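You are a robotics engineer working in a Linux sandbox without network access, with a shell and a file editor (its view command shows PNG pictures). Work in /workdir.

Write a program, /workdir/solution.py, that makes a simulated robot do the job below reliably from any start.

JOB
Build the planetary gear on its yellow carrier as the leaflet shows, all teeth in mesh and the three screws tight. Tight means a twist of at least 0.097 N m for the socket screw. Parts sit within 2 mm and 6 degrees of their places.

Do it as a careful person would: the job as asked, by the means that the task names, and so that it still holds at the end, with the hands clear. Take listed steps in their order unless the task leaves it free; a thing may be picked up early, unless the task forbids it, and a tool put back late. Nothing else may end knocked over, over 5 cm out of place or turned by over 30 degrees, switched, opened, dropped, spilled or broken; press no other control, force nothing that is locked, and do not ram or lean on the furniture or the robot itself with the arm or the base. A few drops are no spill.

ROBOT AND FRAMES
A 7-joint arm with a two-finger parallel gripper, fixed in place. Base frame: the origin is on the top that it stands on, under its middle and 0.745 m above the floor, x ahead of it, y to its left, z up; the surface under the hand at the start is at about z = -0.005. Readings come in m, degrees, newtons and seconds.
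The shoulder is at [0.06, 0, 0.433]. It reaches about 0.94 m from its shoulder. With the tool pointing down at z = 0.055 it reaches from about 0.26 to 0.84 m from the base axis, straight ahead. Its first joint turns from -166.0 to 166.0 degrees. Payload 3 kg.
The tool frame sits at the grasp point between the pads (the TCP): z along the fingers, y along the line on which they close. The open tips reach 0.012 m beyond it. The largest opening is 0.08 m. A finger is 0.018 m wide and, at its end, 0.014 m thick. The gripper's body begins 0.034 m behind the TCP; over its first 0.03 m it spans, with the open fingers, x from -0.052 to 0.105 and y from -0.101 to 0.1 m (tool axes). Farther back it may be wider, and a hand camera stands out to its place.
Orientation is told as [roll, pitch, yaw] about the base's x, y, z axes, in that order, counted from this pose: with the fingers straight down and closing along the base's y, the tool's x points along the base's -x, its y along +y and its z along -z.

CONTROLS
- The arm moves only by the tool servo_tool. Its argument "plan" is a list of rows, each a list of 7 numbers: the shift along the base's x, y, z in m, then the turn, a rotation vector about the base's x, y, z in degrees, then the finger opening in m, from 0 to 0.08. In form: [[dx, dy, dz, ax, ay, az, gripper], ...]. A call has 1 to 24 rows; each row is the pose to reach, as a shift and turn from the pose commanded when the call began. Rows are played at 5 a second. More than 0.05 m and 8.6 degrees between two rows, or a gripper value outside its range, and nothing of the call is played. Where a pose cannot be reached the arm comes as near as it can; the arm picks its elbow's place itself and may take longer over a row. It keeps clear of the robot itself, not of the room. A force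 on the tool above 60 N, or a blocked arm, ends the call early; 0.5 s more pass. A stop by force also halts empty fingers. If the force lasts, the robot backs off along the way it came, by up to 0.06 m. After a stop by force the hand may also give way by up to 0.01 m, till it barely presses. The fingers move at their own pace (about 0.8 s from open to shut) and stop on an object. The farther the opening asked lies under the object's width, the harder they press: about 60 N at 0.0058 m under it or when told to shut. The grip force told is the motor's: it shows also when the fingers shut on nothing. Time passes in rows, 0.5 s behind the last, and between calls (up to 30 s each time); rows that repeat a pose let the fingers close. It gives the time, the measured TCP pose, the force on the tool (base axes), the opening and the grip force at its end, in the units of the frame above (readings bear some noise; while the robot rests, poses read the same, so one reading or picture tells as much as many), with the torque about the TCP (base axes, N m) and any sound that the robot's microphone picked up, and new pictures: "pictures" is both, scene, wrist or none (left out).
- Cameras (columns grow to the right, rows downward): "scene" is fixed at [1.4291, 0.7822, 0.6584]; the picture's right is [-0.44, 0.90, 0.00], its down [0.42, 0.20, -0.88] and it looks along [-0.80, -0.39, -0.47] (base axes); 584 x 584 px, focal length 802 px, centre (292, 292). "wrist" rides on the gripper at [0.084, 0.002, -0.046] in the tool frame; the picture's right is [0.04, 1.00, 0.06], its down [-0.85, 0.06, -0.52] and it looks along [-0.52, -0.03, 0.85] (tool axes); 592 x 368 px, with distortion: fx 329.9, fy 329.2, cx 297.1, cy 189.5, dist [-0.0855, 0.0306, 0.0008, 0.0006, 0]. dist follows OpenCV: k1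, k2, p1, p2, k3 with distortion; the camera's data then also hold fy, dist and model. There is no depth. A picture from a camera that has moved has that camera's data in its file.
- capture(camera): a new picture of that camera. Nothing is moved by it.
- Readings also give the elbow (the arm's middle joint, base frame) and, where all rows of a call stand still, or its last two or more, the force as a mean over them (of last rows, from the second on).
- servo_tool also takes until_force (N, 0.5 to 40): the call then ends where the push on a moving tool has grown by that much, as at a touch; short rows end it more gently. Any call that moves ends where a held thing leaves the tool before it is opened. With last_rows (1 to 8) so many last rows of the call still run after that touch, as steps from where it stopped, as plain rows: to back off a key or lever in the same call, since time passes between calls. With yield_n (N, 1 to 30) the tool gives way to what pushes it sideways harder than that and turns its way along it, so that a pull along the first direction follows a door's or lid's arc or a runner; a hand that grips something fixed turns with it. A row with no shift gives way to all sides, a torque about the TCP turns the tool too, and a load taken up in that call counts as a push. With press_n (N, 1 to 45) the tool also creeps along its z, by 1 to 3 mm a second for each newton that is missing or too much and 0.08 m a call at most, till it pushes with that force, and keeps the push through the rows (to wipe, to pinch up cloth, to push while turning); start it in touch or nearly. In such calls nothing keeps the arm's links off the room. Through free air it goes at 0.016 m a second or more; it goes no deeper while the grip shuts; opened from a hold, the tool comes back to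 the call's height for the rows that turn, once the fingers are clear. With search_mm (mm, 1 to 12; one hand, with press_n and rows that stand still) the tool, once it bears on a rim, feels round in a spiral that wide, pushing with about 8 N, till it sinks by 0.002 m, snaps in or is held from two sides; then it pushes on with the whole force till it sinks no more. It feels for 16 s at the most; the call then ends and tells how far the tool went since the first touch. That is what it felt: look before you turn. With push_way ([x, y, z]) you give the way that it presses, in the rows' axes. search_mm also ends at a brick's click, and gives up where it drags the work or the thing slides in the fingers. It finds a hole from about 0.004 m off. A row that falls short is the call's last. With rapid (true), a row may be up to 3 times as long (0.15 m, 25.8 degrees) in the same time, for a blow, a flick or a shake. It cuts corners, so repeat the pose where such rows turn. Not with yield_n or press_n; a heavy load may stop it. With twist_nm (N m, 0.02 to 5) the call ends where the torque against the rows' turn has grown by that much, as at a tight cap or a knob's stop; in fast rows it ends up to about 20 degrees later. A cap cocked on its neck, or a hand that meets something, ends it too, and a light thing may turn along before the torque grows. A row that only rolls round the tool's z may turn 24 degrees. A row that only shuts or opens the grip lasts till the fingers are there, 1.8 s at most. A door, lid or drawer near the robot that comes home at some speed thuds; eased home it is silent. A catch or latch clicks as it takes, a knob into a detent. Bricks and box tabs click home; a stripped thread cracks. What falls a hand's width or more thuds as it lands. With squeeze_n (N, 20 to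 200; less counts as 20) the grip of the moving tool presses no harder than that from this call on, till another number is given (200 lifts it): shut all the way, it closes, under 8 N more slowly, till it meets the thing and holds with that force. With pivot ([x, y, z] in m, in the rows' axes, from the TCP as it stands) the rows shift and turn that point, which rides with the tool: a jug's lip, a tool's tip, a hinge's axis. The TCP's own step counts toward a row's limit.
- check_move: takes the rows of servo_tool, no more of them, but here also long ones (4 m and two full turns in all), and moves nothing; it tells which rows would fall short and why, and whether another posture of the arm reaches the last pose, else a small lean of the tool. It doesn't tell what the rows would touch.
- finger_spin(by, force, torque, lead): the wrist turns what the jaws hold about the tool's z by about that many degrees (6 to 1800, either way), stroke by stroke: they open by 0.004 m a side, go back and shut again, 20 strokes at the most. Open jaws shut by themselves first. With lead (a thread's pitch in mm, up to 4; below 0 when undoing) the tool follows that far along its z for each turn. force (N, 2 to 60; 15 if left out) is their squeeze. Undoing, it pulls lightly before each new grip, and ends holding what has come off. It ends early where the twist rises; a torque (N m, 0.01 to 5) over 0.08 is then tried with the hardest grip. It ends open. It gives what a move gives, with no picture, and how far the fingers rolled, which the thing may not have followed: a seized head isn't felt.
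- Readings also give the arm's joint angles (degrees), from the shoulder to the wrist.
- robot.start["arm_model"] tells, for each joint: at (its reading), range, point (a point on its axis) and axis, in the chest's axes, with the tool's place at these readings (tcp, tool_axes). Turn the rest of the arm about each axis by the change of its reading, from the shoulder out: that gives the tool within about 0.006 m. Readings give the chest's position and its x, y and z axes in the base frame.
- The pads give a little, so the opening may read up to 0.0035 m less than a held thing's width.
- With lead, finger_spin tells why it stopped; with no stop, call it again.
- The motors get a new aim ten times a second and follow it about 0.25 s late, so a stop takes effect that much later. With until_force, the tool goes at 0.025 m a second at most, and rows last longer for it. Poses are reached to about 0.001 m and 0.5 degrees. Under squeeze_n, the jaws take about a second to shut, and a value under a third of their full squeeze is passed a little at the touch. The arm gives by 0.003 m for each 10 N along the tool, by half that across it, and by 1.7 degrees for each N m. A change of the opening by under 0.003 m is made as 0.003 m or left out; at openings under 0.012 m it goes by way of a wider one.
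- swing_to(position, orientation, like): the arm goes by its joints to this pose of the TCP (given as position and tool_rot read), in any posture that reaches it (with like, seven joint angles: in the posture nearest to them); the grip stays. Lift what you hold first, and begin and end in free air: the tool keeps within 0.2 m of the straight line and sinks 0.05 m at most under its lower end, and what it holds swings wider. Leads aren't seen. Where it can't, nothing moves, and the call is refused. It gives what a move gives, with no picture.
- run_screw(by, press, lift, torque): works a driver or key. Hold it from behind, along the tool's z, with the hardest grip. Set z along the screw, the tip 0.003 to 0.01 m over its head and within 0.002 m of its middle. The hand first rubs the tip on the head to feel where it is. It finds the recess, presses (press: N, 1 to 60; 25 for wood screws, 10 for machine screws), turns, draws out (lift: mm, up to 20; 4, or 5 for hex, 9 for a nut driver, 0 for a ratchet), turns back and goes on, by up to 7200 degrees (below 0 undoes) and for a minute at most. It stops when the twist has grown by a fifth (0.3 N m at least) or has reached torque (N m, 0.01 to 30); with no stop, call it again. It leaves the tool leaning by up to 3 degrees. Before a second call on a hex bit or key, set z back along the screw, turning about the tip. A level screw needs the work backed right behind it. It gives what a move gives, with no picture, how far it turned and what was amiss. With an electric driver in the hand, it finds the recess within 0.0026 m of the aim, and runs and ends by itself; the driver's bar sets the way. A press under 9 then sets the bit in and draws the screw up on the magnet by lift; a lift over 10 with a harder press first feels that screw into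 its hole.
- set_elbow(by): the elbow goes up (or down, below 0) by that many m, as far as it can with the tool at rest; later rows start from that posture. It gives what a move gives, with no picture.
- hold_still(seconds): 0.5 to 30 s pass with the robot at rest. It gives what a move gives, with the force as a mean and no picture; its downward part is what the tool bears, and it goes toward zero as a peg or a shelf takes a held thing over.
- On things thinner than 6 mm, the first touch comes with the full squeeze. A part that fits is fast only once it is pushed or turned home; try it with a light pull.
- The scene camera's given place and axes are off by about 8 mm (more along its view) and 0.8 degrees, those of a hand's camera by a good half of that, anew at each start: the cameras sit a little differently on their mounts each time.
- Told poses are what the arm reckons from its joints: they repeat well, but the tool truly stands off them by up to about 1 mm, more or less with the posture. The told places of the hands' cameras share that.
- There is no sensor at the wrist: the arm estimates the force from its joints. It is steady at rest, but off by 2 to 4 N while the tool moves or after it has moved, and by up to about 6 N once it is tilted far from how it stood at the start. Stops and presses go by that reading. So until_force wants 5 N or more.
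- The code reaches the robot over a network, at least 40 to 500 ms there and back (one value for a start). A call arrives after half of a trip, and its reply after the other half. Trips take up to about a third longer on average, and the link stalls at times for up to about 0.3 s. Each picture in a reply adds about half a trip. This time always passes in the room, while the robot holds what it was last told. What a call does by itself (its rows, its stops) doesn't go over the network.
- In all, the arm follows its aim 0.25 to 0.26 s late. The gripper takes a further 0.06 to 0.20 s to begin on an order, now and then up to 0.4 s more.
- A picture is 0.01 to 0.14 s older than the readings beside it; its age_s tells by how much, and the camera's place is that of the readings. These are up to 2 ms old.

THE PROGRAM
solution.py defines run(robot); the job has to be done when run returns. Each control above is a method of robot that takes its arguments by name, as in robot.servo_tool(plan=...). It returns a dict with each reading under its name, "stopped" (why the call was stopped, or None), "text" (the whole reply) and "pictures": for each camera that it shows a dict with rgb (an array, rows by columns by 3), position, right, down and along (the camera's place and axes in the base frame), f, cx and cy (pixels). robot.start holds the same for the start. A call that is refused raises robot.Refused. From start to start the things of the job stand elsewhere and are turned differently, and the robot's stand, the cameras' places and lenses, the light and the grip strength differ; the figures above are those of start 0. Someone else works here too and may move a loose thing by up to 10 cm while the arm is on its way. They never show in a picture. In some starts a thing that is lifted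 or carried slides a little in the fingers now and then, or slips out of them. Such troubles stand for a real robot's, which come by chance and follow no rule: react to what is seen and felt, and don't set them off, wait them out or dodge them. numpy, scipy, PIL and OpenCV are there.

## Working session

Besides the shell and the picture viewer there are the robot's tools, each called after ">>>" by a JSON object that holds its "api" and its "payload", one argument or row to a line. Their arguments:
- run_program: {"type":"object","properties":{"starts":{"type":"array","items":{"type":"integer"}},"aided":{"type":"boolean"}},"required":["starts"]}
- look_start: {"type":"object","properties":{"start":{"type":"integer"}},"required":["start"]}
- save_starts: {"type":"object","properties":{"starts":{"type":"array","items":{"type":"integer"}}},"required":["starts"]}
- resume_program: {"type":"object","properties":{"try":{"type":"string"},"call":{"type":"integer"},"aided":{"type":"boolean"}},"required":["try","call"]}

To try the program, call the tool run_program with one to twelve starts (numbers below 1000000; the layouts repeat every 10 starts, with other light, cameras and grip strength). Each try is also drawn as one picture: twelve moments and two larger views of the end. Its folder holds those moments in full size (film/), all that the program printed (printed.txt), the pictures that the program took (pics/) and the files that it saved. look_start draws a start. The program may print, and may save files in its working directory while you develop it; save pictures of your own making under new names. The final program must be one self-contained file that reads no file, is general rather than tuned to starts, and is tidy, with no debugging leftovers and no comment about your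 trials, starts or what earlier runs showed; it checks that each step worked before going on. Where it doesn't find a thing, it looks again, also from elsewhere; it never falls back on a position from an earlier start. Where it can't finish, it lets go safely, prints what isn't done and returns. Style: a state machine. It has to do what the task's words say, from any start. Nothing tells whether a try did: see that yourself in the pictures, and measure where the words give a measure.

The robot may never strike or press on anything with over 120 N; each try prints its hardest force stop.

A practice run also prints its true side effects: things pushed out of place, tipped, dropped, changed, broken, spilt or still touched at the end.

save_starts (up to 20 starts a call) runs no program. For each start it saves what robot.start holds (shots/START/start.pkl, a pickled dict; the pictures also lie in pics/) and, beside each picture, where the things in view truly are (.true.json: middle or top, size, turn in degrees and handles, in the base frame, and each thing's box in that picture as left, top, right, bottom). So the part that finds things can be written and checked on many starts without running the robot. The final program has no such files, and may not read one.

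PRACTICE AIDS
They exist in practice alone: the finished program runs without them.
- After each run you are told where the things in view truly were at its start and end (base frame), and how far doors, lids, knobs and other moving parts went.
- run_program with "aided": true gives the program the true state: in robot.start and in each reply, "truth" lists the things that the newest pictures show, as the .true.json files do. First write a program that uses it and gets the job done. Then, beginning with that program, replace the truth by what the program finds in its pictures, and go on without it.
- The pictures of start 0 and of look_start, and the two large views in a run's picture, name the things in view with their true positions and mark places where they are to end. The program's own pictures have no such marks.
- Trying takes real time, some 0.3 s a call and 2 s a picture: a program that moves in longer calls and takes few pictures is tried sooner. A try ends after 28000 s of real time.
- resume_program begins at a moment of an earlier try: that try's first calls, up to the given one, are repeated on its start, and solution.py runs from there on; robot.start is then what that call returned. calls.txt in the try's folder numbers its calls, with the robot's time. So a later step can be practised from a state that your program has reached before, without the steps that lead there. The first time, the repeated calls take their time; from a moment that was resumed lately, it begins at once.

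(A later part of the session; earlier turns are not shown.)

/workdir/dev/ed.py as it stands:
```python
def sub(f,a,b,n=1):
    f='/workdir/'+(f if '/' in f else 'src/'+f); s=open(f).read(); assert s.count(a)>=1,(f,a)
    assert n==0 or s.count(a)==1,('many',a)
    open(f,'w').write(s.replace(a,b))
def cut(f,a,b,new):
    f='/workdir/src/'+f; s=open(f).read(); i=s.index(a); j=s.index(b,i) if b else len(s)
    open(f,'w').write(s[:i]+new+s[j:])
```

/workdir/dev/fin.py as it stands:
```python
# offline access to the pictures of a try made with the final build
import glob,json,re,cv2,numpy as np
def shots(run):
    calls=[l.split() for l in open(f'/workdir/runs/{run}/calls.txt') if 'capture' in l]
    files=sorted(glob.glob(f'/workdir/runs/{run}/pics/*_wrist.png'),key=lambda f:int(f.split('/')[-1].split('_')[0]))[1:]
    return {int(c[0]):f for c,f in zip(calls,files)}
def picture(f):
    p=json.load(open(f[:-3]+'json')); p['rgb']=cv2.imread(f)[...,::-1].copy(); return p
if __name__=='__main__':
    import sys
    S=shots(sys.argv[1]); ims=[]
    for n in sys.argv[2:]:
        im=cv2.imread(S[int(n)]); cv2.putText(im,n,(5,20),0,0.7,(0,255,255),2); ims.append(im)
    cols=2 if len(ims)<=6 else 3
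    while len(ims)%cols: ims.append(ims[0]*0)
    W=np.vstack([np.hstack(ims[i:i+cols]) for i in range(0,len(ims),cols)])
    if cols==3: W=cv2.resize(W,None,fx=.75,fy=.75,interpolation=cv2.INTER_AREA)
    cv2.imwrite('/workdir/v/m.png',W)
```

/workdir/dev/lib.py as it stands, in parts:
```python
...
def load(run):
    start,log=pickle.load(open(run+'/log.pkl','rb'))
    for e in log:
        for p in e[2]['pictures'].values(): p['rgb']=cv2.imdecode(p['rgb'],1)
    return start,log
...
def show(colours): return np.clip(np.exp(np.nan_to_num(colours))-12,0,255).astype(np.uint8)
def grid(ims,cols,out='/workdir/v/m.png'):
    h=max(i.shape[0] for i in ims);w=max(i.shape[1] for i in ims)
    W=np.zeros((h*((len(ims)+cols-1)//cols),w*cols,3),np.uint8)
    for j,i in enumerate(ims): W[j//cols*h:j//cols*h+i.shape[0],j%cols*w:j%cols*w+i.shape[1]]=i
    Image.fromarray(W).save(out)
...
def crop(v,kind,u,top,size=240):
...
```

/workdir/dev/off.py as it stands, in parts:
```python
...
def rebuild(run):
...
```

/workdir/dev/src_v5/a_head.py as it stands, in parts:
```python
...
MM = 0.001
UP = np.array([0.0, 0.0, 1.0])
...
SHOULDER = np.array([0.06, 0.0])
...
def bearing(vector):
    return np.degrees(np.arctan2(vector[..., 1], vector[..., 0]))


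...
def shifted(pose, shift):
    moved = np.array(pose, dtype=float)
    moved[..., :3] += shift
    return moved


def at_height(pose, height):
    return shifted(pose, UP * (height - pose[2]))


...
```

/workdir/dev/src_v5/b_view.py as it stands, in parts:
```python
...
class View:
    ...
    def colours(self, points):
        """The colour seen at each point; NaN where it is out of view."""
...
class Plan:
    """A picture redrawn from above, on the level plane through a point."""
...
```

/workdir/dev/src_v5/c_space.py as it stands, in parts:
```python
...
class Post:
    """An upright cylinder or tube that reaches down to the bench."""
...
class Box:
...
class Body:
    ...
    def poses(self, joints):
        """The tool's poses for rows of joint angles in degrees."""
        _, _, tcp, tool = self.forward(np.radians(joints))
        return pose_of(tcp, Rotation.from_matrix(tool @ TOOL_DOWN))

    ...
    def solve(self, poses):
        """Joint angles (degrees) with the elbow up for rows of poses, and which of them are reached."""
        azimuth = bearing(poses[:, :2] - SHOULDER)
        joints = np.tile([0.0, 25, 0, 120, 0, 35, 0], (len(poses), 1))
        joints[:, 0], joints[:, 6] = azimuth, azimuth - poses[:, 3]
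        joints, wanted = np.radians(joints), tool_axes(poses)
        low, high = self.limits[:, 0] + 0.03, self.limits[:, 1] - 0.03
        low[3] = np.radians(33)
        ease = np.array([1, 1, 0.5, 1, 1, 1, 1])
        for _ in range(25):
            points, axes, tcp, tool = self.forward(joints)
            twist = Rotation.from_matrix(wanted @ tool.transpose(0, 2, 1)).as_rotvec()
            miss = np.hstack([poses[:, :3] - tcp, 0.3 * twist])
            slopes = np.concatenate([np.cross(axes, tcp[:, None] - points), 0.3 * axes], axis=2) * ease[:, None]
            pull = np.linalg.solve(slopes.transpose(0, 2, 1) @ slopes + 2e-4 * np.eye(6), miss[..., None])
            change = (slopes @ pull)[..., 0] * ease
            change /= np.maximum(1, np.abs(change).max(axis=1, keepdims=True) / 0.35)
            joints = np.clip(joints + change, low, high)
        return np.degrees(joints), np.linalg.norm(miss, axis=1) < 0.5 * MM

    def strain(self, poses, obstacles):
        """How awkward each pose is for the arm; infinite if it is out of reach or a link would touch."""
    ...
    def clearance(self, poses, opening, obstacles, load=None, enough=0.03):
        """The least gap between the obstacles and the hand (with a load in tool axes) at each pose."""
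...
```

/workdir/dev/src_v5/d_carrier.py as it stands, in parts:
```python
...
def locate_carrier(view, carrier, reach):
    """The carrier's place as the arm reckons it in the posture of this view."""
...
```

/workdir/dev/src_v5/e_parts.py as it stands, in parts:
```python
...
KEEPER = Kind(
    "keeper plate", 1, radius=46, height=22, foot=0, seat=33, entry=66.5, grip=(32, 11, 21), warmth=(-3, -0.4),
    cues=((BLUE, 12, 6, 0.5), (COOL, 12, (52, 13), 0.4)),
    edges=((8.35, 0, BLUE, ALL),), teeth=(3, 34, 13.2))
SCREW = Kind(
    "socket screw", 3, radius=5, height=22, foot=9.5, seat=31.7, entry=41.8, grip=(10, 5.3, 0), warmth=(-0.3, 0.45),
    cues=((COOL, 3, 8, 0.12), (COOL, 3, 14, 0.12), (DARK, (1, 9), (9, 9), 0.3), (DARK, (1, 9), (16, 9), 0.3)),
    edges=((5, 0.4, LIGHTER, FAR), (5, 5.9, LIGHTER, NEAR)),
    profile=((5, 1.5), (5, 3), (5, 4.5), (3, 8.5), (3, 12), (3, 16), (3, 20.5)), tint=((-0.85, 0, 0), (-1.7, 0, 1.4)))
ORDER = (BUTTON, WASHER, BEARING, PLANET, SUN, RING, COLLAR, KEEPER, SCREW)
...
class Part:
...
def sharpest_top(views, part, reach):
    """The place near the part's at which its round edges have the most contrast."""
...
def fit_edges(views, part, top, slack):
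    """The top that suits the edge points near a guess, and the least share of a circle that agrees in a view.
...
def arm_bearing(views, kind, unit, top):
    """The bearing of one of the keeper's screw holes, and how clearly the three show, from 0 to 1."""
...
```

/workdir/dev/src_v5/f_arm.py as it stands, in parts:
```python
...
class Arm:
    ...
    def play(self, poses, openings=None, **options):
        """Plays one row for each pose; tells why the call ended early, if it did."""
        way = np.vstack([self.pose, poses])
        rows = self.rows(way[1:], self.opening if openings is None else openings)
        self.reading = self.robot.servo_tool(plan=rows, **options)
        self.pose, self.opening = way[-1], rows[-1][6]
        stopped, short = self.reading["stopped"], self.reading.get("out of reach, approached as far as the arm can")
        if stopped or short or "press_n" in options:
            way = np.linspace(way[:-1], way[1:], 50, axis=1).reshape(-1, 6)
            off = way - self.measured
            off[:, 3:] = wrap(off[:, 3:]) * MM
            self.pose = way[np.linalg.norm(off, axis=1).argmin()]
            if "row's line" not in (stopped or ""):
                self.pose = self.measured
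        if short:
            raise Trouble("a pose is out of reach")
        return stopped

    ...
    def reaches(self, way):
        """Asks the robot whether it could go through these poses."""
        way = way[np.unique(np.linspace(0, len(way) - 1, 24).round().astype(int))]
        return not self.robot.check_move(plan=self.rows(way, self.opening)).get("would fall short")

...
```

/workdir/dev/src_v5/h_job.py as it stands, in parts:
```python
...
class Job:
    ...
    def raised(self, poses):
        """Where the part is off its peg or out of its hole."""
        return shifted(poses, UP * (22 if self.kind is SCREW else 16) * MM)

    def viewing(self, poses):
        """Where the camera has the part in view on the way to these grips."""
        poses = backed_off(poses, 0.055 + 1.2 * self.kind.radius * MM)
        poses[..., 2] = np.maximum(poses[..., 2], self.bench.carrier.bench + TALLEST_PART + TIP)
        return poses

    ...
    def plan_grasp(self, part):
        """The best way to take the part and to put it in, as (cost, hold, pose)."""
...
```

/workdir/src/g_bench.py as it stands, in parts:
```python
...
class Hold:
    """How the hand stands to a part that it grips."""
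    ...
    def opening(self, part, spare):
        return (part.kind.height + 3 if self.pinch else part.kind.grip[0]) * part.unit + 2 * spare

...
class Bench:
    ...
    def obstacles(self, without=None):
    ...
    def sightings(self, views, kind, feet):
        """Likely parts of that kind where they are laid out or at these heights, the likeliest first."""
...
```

View /workdir/v/m.png

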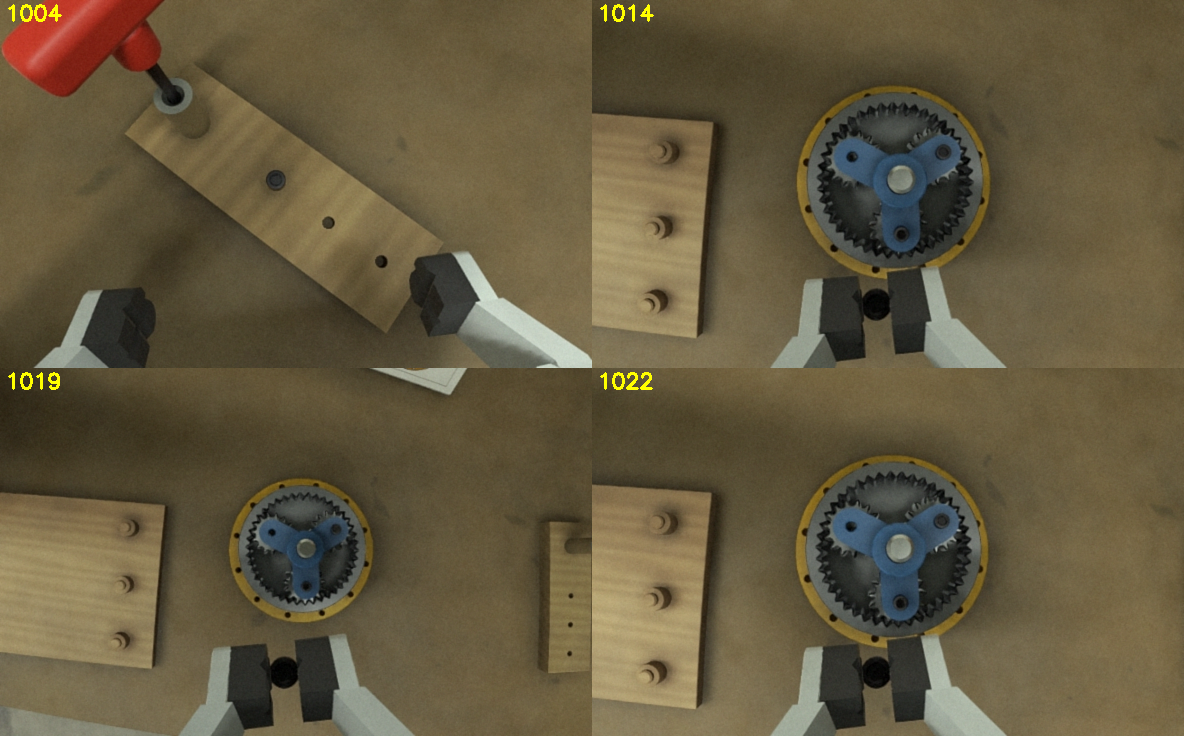

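```bash
cd /workdir/dev && cat ../src/d_carrier.py | sed -n 1,112p; cat > o3.py <<'EOF'
from off import *
j,K,view,pose=rebuild('060_start109'); b=j.bench
print(np.degrees(j.body.limits).T)
b.carrier.turn=-3; b.fitted=[(k,n) for k in ORDER for n in range(k.count)][:-1]
for k in (1014,1019,1022): print(k,locate_carrier(view(k,.009),b.carrier,.02))
vs=[view(k) for k in (1059,1062,1001,1004)]
c=np.array([0.6635,0.5845,0])
for z in np.arange(.008,.022,.001):
    P=[Plan(v,at_height(c,z),.008,.0002).colours[...,0] for v in vs[:2]]
    print(round((z-b.carrier.bench)/b.unit,1),round(np.corrcoef(P[0].ravel(),P[1].ravel())[0,1],2),end='; ')
print()
j,K,view,pose=rebuild('060_start108'); b=j.bench
part=Part(KEEPER,np.array([.41,.25,b.carrier.bench+22*b.unit]),b.unit)
ims=[]
ks=[k for k in K if k>690]; print(' '.join('%d(%.2f,%.2f,%.2f|%.0f,%.0f)'%(k,*pose(k)[:5]) for k in ks if pose(k)[2]<.2))
for k in (810,843,846,889,923,926): ims.append(show(view(k).image))
grid(ims,2)
EOF
python3 o3.py
```

```text
# ---------------------------------------------------------------------------- the carrier

@dataclass
class Carrier:
    centre: np.ndarray  # the middle of its face
    turn: float = 0.0  # the bearing of the first pin
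    scale: float = 1.0

    @property
    def bench(self):
        return self.centre[2] - CARRIER_HEIGHT * self.scale

    def holes(self):
        return self.centre + heading(self.turn + 15 + 30 * np.arange(12)) * BOLT_CIRCLE * self.scale

    def pins(self):
        """The feet of the three pins."""
        return self.centre + heading(self.turn + 120 * np.arange(3)) * PIN_CIRCLE * self.scale


def spot_carrier(view):
    """Places where a yellow rim runs round a grey face, as (score, point)."""
    plan = Plan(view, np.array([0.25, 0.0, BENCH_GUESS + CARRIER_HEIGHT]), 0.75, 4 * MM)
    yellow = yellowness(plan.colours)
    face = np.maximum(plan.around(yellow, 53 * MM, 24), plan.around(yellow, 45 * MM, 24))
    scores = [share(plan.around(yellow, BOLT_CIRCLE * scale, 24) - face, 0.35) for scale in (0.93, 1.0, 1.07)]
    return plan.peaks(cv2.GaussianBlur(np.max(scores, axis=0), (0, 0), 0.7), 0.5, 0.08, 3)


def find_bolt_circle(view, guess, reach):
    """The carrier as one picture shows it, with the numbers and places of its bolt holes."""
    plan = Plan(view, guess.centre, CARRIER_RADIUS + reach, 0.8 * MM)
    red = plan.colours[..., 0]
    depth = np.min(plan.around(red, 4.6 * MM * guess.scale, 8), axis=0) - cv2.GaussianBlur(red, (0, 0), 1.5)
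    yellow = np.median(plan.around(yellowness(plan.colours), 4.6 * MM * guess.scale, 8), axis=0)
    spots = np.array([point for _, point in plan.peaks(depth * (yellow > 0.3), 0.15, 5 * MM, 50)])
    best, support = None, 3
    for first in spots:
        for second in spots[np.abs(apart(spots, first) / (36.2 * MM * guess.scale) - 1) < 0.16]:
            chord = second - first
            centre = first + chord / 2 + np.cross(UP, chord) / (2 * np.tan(np.radians(15)))
            turn = guess.turn + wrap(bearing(first - centre) - 15 - guess.turn, 30)
            carrier = Carrier(centre, turn, apart(first, centre) / BOLT_CIRCLE)
            miss = apart(carrier.holes()[:, None], spots).min(axis=1)
            count = np.clip(1 - (miss / (6 * MM)) ** 2, 0, 1).sum()
            if count > support:
                best, support = carrier, count
    if best is None:
        return None
    numbers, places = [], []
    for number, hole in enumerate(best.holes()):
        spot = spots[apart(spots, hole).argmin()]
        rim = trace_circle(view, spot, BOLT_HOLE * best.scale, 2 * MM, (1, 0.5, 0), 24)
        if apart(spot, hole) < 5 * MM and len(rim) >= 20:
            place, radius, scatter = fit_circle(rim, spot, BOLT_HOLE)
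            if abs(radius - BOLT_HOLE * best.scale) < 0.7 * MM and scatter < 0.25 * MM:
                numbers.append(number)
                places.append(place)
    return (best, np.array(numbers), np.array(places)) if len(numbers) >= 4 else None


def locate_carrier(view, carrier, reach):
    """The carrier's place as the arm reckons it in the posture of this view."""
    found = find_bolt_circle(view, carrier, reach)
    if found is None:
        return None
    rough, numbers, places = found

    def misses(values):
        holes = Carrier(values[:3], values[3], carrier.scale).holes()[numbers]
        off = (view.to_height(places, values[2]) - holes)[:, :2]
        return np.append(off, 0.3 * (values[2] - carrier.centre[2])) / MM

    fit = least_squares(misses, [*rough.centre, rough.turn], loss="soft_l1", f_scale=0.15, x_scale="jac")
    if np.median(np.abs(fit.fun)) > 0.3 or abs(fit.x[2] - carrier.centre[2]) > 3 * MM:
        return None
    return Carrier(fit.x[:3], fit.x[3], carrier.scale)


def calibrate(views, guess):
    """Solves for the camera's mount and for the carrier from views of the bolt holes."""
    sightings = []
    for view in views:
        found = find_bolt_circle(view, guess, 0.04)
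        if found:
            guess = found[0]
            sightings.append((view, found[1], view.pixels(found[2])))
    if len(sightings) < 5:
        raise Trouble("the carrier's bolt holes are not seen")

    def misses(values):
        holes = Carrier(values[:3], *values[3:5]).holes()
        off = [values[5:8] / 0.01, values[8:] / 0.02]
        for view, numbers, pixels in sightings:
            view.remount(values[5:])
            off.append((view.pixels(holes[numbers]) - pixels).ravel())
        return np.concatenate(off)

    start = np.concatenate([guess.centre, [guess.turn, guess.scale], np.zeros(6)])
    fit = least_squares(misses, start, loss="soft_l1", f_scale=0.7, x_scale="jac")
    if np.percentile(np.abs(fit.fun), 95) > 1.8:
        raise Trouble("the views of the carrier do not agree")
    for view in views:
        view.remount(fit.x[5:])
    return fit.x[5:], with_pins_seen(views, Carrier(fit.x[:3], *fit.x[3:5]))


def with_pins_seen(views, carrier, covered=False):
    """The carrier turned by whole bolt holes to where the pins' dark holes or the keeper's blue arms show."""

[[-164.  -99. -164.    6. -164.  -33. -209.]
 [ 164.   99.  164.  174.  164.  179.  119.]]
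1014 None
1019 Carrier(centre=array([0.4228, 0.3918, 0.0167]), turn=-3.111886263627356, scale=0.9348160370089323)
1022 Carrier(centre=array([0.4228, 0.3922, 0.0179]), turn=-3.2540285773359394, scale=0.9348160370089323)
11.2 nan; 12.2 nan; 13.3 nan; 14.4 nan; 15.4 nan; 16.5 nan; 17.6 nan; 18.6 nan; 19.7 nan; 20.8 nan; 21.9 nan; 22.9 nan; 24.0 nan; 25.1 nan; 
692(0.42,0.25,0.12|75,0) 729(0.67,0.48,0.20|135,40) 732(0.39,0.30,0.19|90,40) 735(0.42,0.28,0.08|120,0) 738(0.37,0.25,0.12|120,0) 765(0.67,0.48,0.20|135,40) 768(0.39,0.30,0.19|90,40) 771(0.46,0.30,0.18|150,-12) 774(0.39,0.23,0.12|150,-12) 801(0.67,0.48,0.20|135,40) 804(0.39,0.30,0.19|90,40) 807(0.39,0.14,0.18|-0,12) 810(0.39,0.25,0.12|-0,12) 840(0.41,0.20,0.19|-30,40) 843(0.32,0.18,0.12|-45,24) 846(0.40,0.22,0.12|-45,24) 883(0.41,0.20,0.19|-30,40) 886(0.28,0.20,0.18|-75,12) 889(0.38,0.22,0.12|-75,12) 920(0.41,0.20,0.19|-30,40) 923(0.38,0.17,0.07|-30,32) 926(0.42,0.22,0.11|-30,32) 962(0.41,0.20,0.19|-30,40) 979(0.42,0.34,0.18|180,-12) 982(0.40,0.25,0.12|180,-12) 1010(0.67,0.48,0.20|135,40) 1013(0.39,0.30,0.19|90,40) 1016(0.42,0.28,0.08|120,0) 1019(0.37,0.25,0.12|120,0) 1046(0.67,0.48,0.20|135,40) 1049(0.39,0.30,0.19|90,40) 1052(0.40,0.30,0.08|150,0) 1055(0.37,0.25,0.12|150,0)
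```

View /workdir/v/m.png

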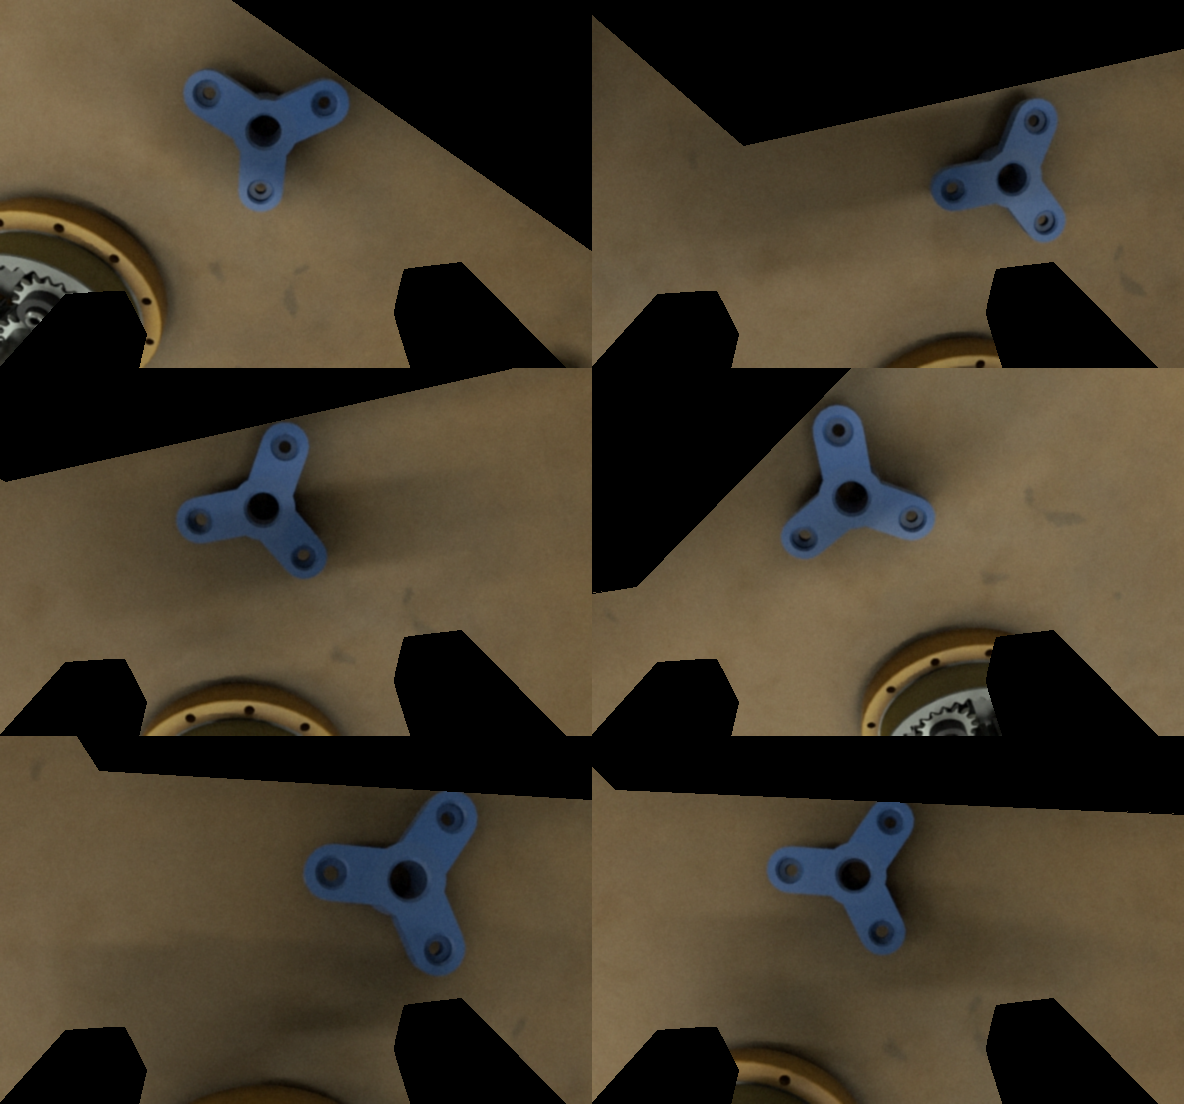

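```bash
cd /workdir/dev && ls ../shots | tr '\n' ' '; python3 - <<'EOF'
import json
for s in (108,109):
    t=json.load(open(f'/workdir/shots/{s}/pics/000_scene.true.json'))
    print([x for x in t['things'] if 'keeper' in x['name']])
EOF
cat > o4.py <<'EOF'
from lib import *
ims=[]
for d in sorted(glob.glob('/workdir/shots/*')):
    for cam in ('scene',):
        t=json.load(open(f'{d}/pics/000_{cam}.true.json'))['things']
        k=[x for x in t if 'keeper' in x['name']]
        if not k: continue
        l,t_,r,b=k[0]['box']; cx,cy=(l+r)//2,(t_+b)//2; h=max(r-l,b-t_)//2+4
        im=Image.open(f'{d}/pics/000_{cam}.png').convert('RGB').crop((cx-h,cy-h,cx+h,cy+h)).resize((150,150),Image.BICUBIC)
        im=np.array(im); cv2.putText(im,d.split('/')[-1],(2,14),0,.5,(255,255,0)); ims.append(im)
grid(ims,8)
EOF
python3 o4.py
```

```text
0 1 10 1000 1001 1002 1003 1004 1006 1007 1008 1009 1010 1011 1012 1013 1014 1015 1016 1017 1018 1019 102 103 108 109 11 12 13 14 15 16 17 18 19 2 3 4 5 6 7 8 9 [{'name': 'keeper plate', 'centre': [0.414, 0.253, 0.002], 'size': [0.08, 0.072, 0.021], 'yaw': 52.0, 'tilt': 0, 'foot_top_z': [-0.008, 0.013], 'box': [170, 302, 217, 327]}]
[{'name': 'keeper plate', 'centre': [0.481, 0.575, 0.008], 'size': [0.078, 0.07, 0.021], 'yaw': 74.0, 'tilt': 0, 'foot_top_z': [-0.002, 0.018], 'box': [291, 318, 334, 339]}]
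```

View /workdir/v/m.png

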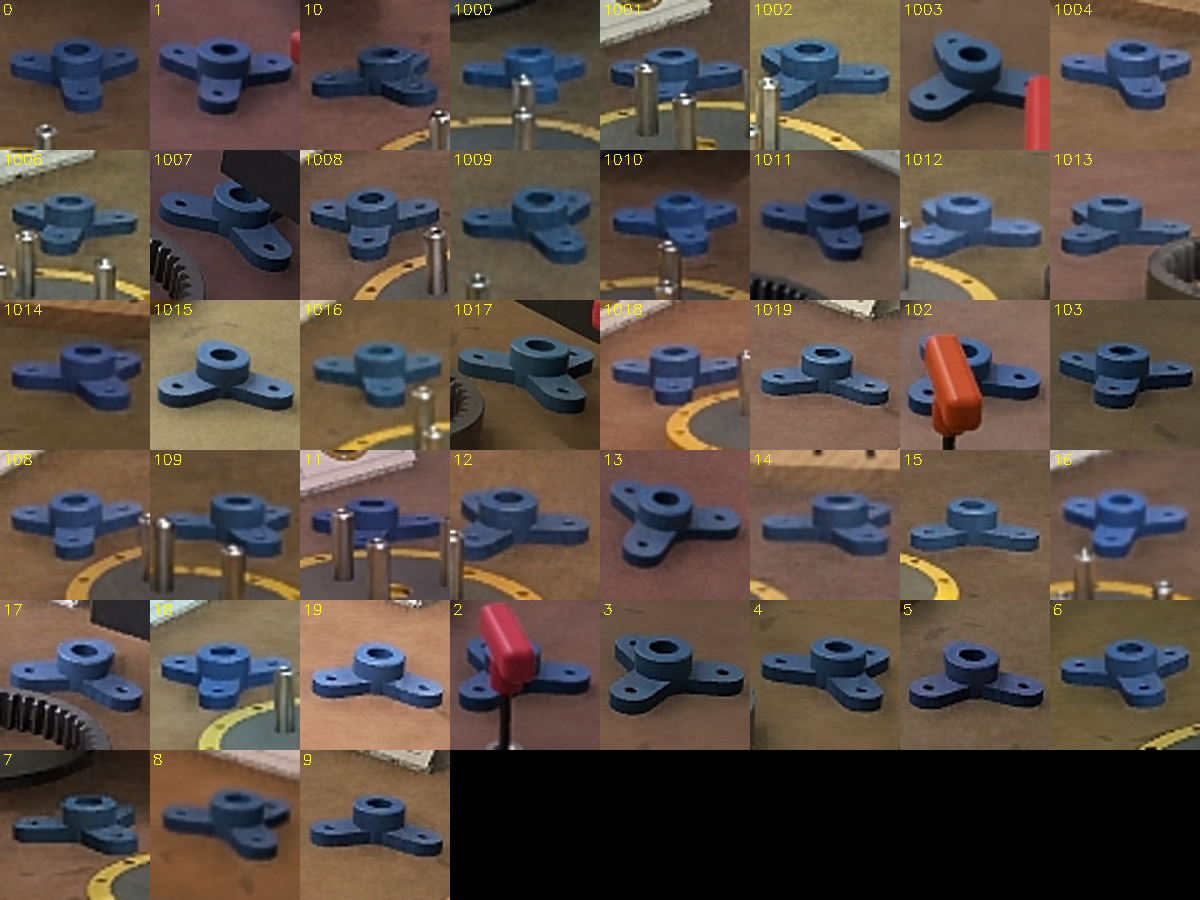

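```bash
cd /workdir/dev && awk '$1>=684 && $1<=712' ../runs/060_start108/calls.txt | sed 's/ s / /;s/servo_tool/S/;s/check_move/c/' | tr '\n' ';'; echo; cat slips.py; python3 - <<'EOF'
import fin
print([k for k in sorted(fin.shots('060_start108')) if 670<k<740])
EOF
python3 fin.py 060_start108 689 692 $(python3 -c "
import fin
print(*[k for k in sorted(fin.shots('060_start108')) if 692<k][:1])") 738
```

```text
684 1103.0 c;685 1104.5 S;686 1106.3 S;687 1107.7 c;688 1109.6 S;689 1109.7 capture;690 1110.0 c;691 1111.5 S;692 1111.7 capture;693 1114.4 S;694 1114.6 c;695 1118.7 S;696 1122.8 S;697 1125.5 S;698 1127.5 S;699 1129.2 S;700 1131.3 S;701 1133.0 S;702 1133.2 c;703 1135.0 S;704 1136.9 S;705 1137.2 c;706 1139.2 S;707 1139.4 capture;708 1139.8 c;709 1142.3 S;710 1142.5 capture;711 1142.8 c;712 1145.5 S;
from lib import *
import glob
for d in sorted(glob.glob('/workdir/runs/*')):
    try: notes=open(d+'/notes.txt').read()
    except: continue
    if 'held thing left' not in notes and 'slipped' not in notes and 'not in the fingers' not in notes: continue
    try: start,log=pickle.load(open(d+'/log.pkl','rb'))
    except Exception as e: print(d,'nolog'); continue
    kind=None; ng=0; g=dict(time=0,position=[0,0,0])
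    for i,(n,kw,r,st,tag) in enumerate(log,1):
        if tag: kind=tag.get('kind')
        if 'squeeze_n' in kw and 'grasp' in st: ng+=1; g=r
        if 'held thing left' in (r.get('stopped') or ''):
            print(d[14:],i,kind,'grasp#',ng,[x for x in st if x not in('play','play_all','run','_run')][:3],'dt %.1f'%(r['time']-g['time']),'d',np.round((np.array(r['position'])-g['position'])*1000),r.get('heard'))
[678, 689, 692, 707, 710, 713, 716, 719, 723, 726, 729, 732, 735, 738]
```

View /workdir/v/m.png

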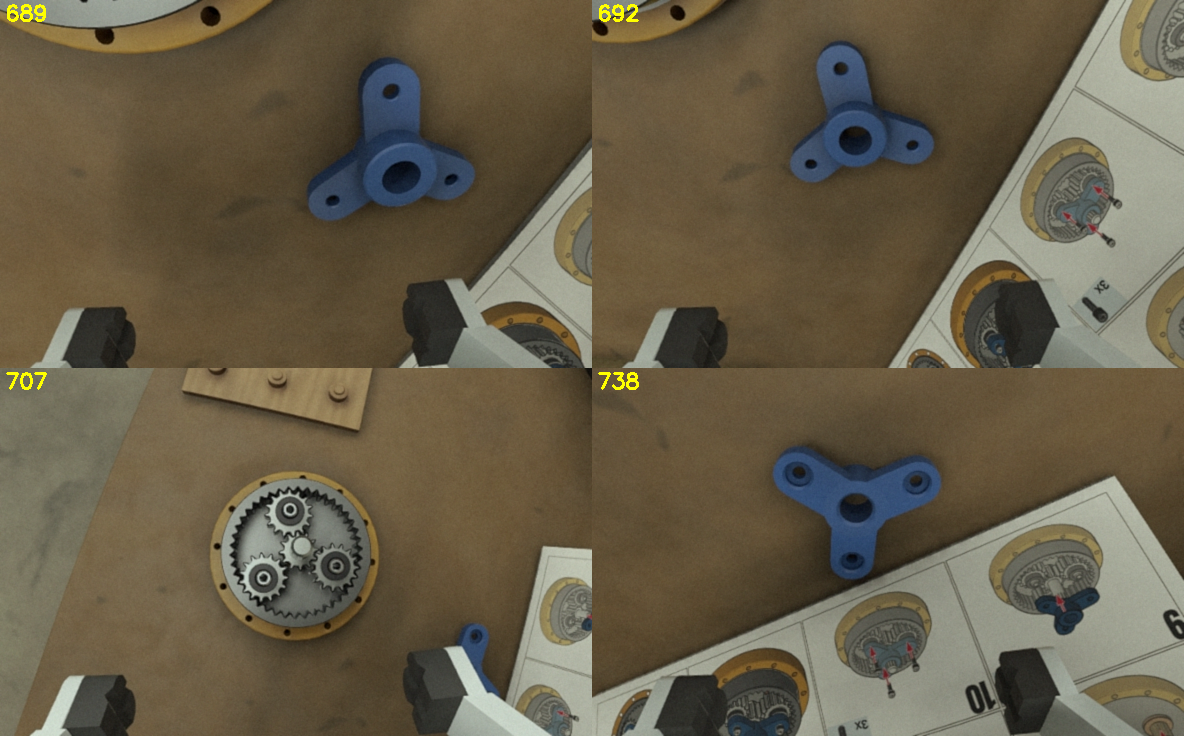

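```bash
cd /workdir/dev && python3 - <<'EOF'
from ed import *
sub('c_space.py','''        ease = np.array([1, 1, 0.5, 1, 1, 1, 1])
''','')
sub('c_space.py','''            slopes = np.concatenate([np.cross(axes, tcp[:, None] - points), 0.3 * axes], axis=2) * ease[:, None]
''','''            slopes = np.concatenate([np.cross(axes, tcp[:, None] - points), 0.3 * axes], axis=2)
            at_end = np.where((slopes @ miss[..., None])[..., 0] > 0, joints >= high, joints <= low)
            ease = np.where(at_end, 0, [1, 1, 0.5, 1, 1, 1, 1])
            slopes *= ease[..., None]
''')
EOF
cat > o5.py <<'EOF'
from off import *
for run in ('060_start103','060_start109'):
    j,K,view,pose=rebuild(run); b=j.bench
    top,key=pickle.load(open(f'../runs/{run}/scr.pkl','rb')); b.key=[Post(*key[0]),Box(*key[1])]; part=Part(SCREW,top,b.unit)
    b.loose=[part]; b.fitted=[(k,n) for k in ORDER for n in range(k.count)][:-1]; j.kind,j.number=SCREW,2
    obs=b.obstacles(without=part)
    for pitch in (24,32,38,44,50,56):
        h=Hold(pitch,0); poses=h.poses(part,b.carrier.bench+.8*MM); op=h.opening(part,3.5*MM)
        stands=(shifted(poses,UP*2*MM),j.raised(poses),j.viewing(poses))
        g=np.array([j.body.clearance(s,op,obs) for s in stands]).min(0); st=np.maximum(b.strain(poses),b.strain(stands[2]))
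        J=j.body.solve(poses)[0]; J2=j.body.solve(stands[2])[0]
        for k in np.flatnonzero(np.isfinite(st)&(g>1.5*MM)): print(pitch,round(poses[k,3]),'gap %.0f strain %.1f'%(g[k]/MM,st[k]),J[k,2:].round().astype(int),J2[k,2:].round().astype(int))
    print(j.plan_grasp(part))
EOF
python3 o5.py
```

```text
44 210 gap 3 strain 2.2 [  35   44  -24    7 -207] [  28   75  -16   -5 -207]
50 204 gap 2 strain 2.0 [  29   46  -14   -4 -207] [  25   78   -9  -17 -207]
(8.089639002774728, Hold(pitch=44, twist=0, pinch=0.0), array([  0.8873,   0.17  ,   0.0338, 210.    ,  44.    ,   0.    ]))
50 -84 gap 18 strain 2.1 [23 33 38 38 83] [23 63 49 32 71]
56 -84 gap 20 strain 2.2 [26 33 45 39 75] [26 63 55 34 63]
(6.452288634853873, Hold(pitch=50, twist=0, pinch=0.0), array([  0.6379,   0.6006,   0.0359, -84.    ,  50.    ,   0.    ]))
```

```bash
cd /workdir/dev && grep -n "poses_at\|carried(" ../src/*.py | cut -c1-170; cat > o6.py <<'EOF'
from off import *
import re
old={}
src=open('/workdir/dev/src_v5/c_space.py').read(); ns=dict(globals()); exec(src,ns); 
for run in ('060_start103','060_start109'):
    j,K,view,pose=rebuild(run); b=j.bench; ob=ns['Body'](j.robot.start)
    top,key=pickle.load(open(f'../runs/{run}/scr.pkl','rb')); b.key=[Post(*key[0]),Box(*key[1])]; part=Part(SCREW,top,b.unit)
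    b.loose=[part]; b.fitted=[(k,n) for k in ORDER for n in range(k.count)][:-1]; j.kind,j.number=SCREW,2
    obs=b.obstacles(without=part); print(run)
    for pitch in (24,32,38,44,50,56):
        h=Hold(pitch,0); poses=h.poses(part,b.carrier.bench+.8*MM); op=h.opening(part,3.5*MM)
        poses=poses[poses[:,3]>bearing(top[:2]-SHOULDER)+180]; poses[:,3]-=360
        stands=(shifted(poses,UP*2*MM),j.raised(poses),j.viewing(poses))
        g=np.array([j.body.clearance(s,op,obs) for s in stands]).min(0); st=np.maximum(b.strain(poses),b.strain(stands[2]))
        J=j.body.solve(poses)[0]; J2=j.body.solve(stands[2])[0]; O=ob.solve(poses)[1]&ob.solve(stands[2])[1]
        for k in np.flatnonzero(np.isfinite(st)&(g>1.5*MM)): print(pitch,round(poses[k,3]),'gap %.0f strain %.1f'%(g[k]/MM,st[k]),J[k,2:].round().astype(int),J2[k,2:].round().astype(int),O[k])
EOF
python3 o6.py
```

```text
../src/c_space.py:173:def poses_at(point, yaws, pitches):
../src/c_space.py:179:def carried(pose, point, goal):
../src/c_space.py:181:    yaws = poses_at(goal, range(0, 360, 6), [0])[:, 3]
../src/g_bench.py:27:        poses = poses_at(spot, part.turn + self.twist + np.arange(count) * 360 / count, [self.pitch])
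../src/g_bench.py:39:            return carried(part.righted(self.poses(part)[0]), part.top, seat.top)
../src/g_bench.py:148:                           poses_at(outward, [self.arm.pose[3], azimuth, azimuth + 90], [0])])
../src/g_bench.py:191:        poses = self.body.aimed_at(spot, distance, poses_at(spot, range(0, 360, 15), range(0, 61, 10)))
../src/h_job.py:60:            poses = self.body.aimed_at(centre, distance, poses_at(centre, yaws, [pitch, pitch - 10, pitch + 10]))
../src/h_job.py:332:        poses = poses_at(point + UP * TIP, [turn, turn + 180], [0])
../src/h_job.py:484:            poses = carried(self.pick, self.part.top, spot + UP * (kind.radius if lies else kind.height) * bench.unit)
060_start103
38 -144 gap 3 strain 2.5 [ -9  35  55  24 117] [ 19  70  27   8 117] False
38 -138 gap 7 strain 2.6 [ 10  34  31  25 117] [ 24  69  19  12 115] False
44 -150 gap 3 strain 1.7 [ 13  43  38   9 117] [ 29  74  24  -5 117] False
44 -144 gap 7 strain 1.7 [ 25  44  21  11 117] [ 33  74  15   0 116] True
44 -138 gap 12 strain 1.9 [ 32  42  10  16 115] [ 36  72   7   5 115] True
44 -132 gap 17 strain 2.3 [ 38  37   4  23 111] [ 40  69   1  12 112] True
50 -156 gap 2 strain 2.0 [ 26  43  29  -3 117] [ 38  77  19 -17 117] True
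50 -150 gap 7 strain 2.0 [ 35  47  14   0 117] [ 40  78  11 -12 116] True
50 -144 gap 12 strain 1.8 [ 41  47   8   5 113] [ 43  77   5  -6 114] True
50 -138 gap 18 strain 1.8 [ 45  45   4  11 108] [ 46  75   1   0 111] True
50 -132 gap 22 strain 1.9 [ 44  41   9  19 101] [ 49  72  -3   8 107] True
56 -150 gap 12 strain 1.9 [46 42 38 -2 83] [ 48  79  -2 -17 117] False
56 -144 gap 18 strain 1.7 [48 46 28  3 86] [ 51  79  -9 -10 116] True
56 -138 gap 20 strain 1.7 [48 46 24  9 86] [ 54  77  -8  -2 108] True
56 -132 gap 20 strain 1.9 [46 42 25 18 84] [ 57  74  -8   6 102] True
060_start109
38 -90 gap 2 strain 1.7 [ 29  37  10  31 109] [17 64 35 26 94] True
44 -96 gap 2 strain 0.9 [ 34  48  14  19 105] [ 36  73  17  12 100] True
44 -90 gap 7 strain 1.0 [22 41 33 29 93] [23 66 42 24 83] True
50 -102 gap 3 strain 1.4 [ 46  54   2   8 108] [ 47  79  -1   0 110] True
50 -96 gap 7 strain 1.5 [ 49  51  -1  15 103] [ 49  76  -5   8 107] True
50 -90 gap 13 strain 1.0 [27 43 39 28 83] [27 68 50 23 72] True
56 -108 gap 2 strain 1.7 [53 55 14 -1 92] [ 51  82 -11 -10 116] True
56 -102 gap 7 strain 1.6 [53 54 12  6 91] [ 55  80  -9  -2 107] True
56 -96 gap 12 strain 1.6 [53 52 12 14 88] [ 57  77  -9   6 101] True
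56 -90 gap 18 strain 1.1 [33 44 44 28 74] [32 69 56 24 61] True
```

```bash
cd /workdir/dev && cp src_v5/c_space.py ../src/c_space.py && sed -n 91,136p ../src/b_view.py | grep -n -A8 "def mixed" ; cat mset.py | head -20; cat > o7.py <<'EOF'
from off import *
j,K,view,pose=rebuild('060_start108'); b=j.bench; u=b.unit
ims=[]
def both(views,part):
    top=sharpest_top(views,part,7*MM)
    for slack in (1.5*MM,1.3*MM): top,support=fit_edges(views,part,top,slack)
    return top,round(support,2),[np.round(arm_bearing(views,replace(KEEPER,teeth=(3,34,d)),part.unit,top),2).tolist() for d in (13.2,3,5)]
for a in ((689,692),(735,738),(771,774),(807,810),(843,846),(886,889),(923,926),(979,982),(1052,1055)):
    vs=[view(k) for k in a]; part=b.sightings(vs,KEEPER,())[0]; part.doubt=5*MM
    r=both(vs,part); print(a,*r)
    if a[0] in (689,807,923): ims.append(show(Plan(vs[1],r[0],60*u,u/3).colours).copy())
j,K,view,pose=rebuild('060_start102'); b=j.bench; u=b.unit
for k in (797,800,845,848,896,942): ims.append(show(Plan(view(k),np.array([.191,.135,.005]),60*u,u/3).colours).copy())
for im in ims:
    for t in range(0,361,30): im[t::400,::3]=im[::3,t::400]=255
grid(ims,3)
EOF
python3 o7.py
```

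```text
6:def mixed(change, mix):
7-    """A change of colour along a mix of red, green and blue, or the best of several; with no mix, its size."""
8-    return np.linalg.norm(change, axis=-1) if mix is None else (change @ np.atleast_2d(mix).T).max(axis=-1)
9-
10-
11-def share(contrast, enough):
12-    """How far a contrast is there all round (first axis), from 0 to 1."""
13-    return np.clip(np.nan_to_num(contrast) / enough, -0.5, 1).mean(axis=0)
14-
# collects look_at_part views of runs -> mset.pkl
from lib import *
out=pickle.load(open('mset.pkl','rb')) if os.path.exists('mset.pkl') else {}
for run in sys.argv[1:]:
    start,log=pickle.load(open(f'{run}/log.pkl','rb'))
    c=caps(log,'look_at_part'); groups={}
    for i in c:
        p=log[i-1][4]['part']; groups.setdefault((p[0],*p[1]),[]).append(i)
    for g in groups.values():
        if len(g)>=2:
            g=g[:2]; out[(os.path.basename(run),g[1])]=({k:v for k,v in start.items() if k!='pictures'},[(log[i-1][2],log[i-1][4]) for i in g])
pickle.dump(out,open('mset.pkl','wb')); print(len(out))
(689, 692) [0.4207 0.2479 0.0128] 1.0 [[22.0, 1.0], [56.2, 0.11], [55.2, 0.11]]
(735, 738) [0.3685 0.2472 0.0124] 1.0 [[87.8, 0.13], [111.4, 0.71], [109.4, 0.58]]
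(771, 774) [0.3679 0.2478 0.011 ] 0.94 [[49.4, 0.13], [111.6, 0.71], [109.6, 0.41]]
(807, 810) [0.3681 0.2478 0.0115] 1.0 [[108.8, 0.21], [111.4, 0.87], [111.6, 0.76]]
(843, 846) [0.3682 0.2478 0.0112] 1.0 [[111.0, 0.31], [111.2, 0.79], [111.0, 0.62]]
(886, 889) [0.3681 0.2482 0.0121] 1.0 [[112.0, 0.27], [111.4, 1.0], [111.2, 0.8]]
(923, 926) [0.3682 0.248  0.0121] 1.0 [[112.0, 0.3], [111.0, 0.72], [111.0, 0.68]]
(979, 982) [0.3691 0.2478 0.0125] 0.93 [[12.8, 0.16], [111.4, 0.82], [110.8, 0.43]]
(1052, 1055) [0.3686 0.2475 0.0117] 0.88 [[90.0, 0.1], [111.4, 0.8], [110.8, 0.52]]
```

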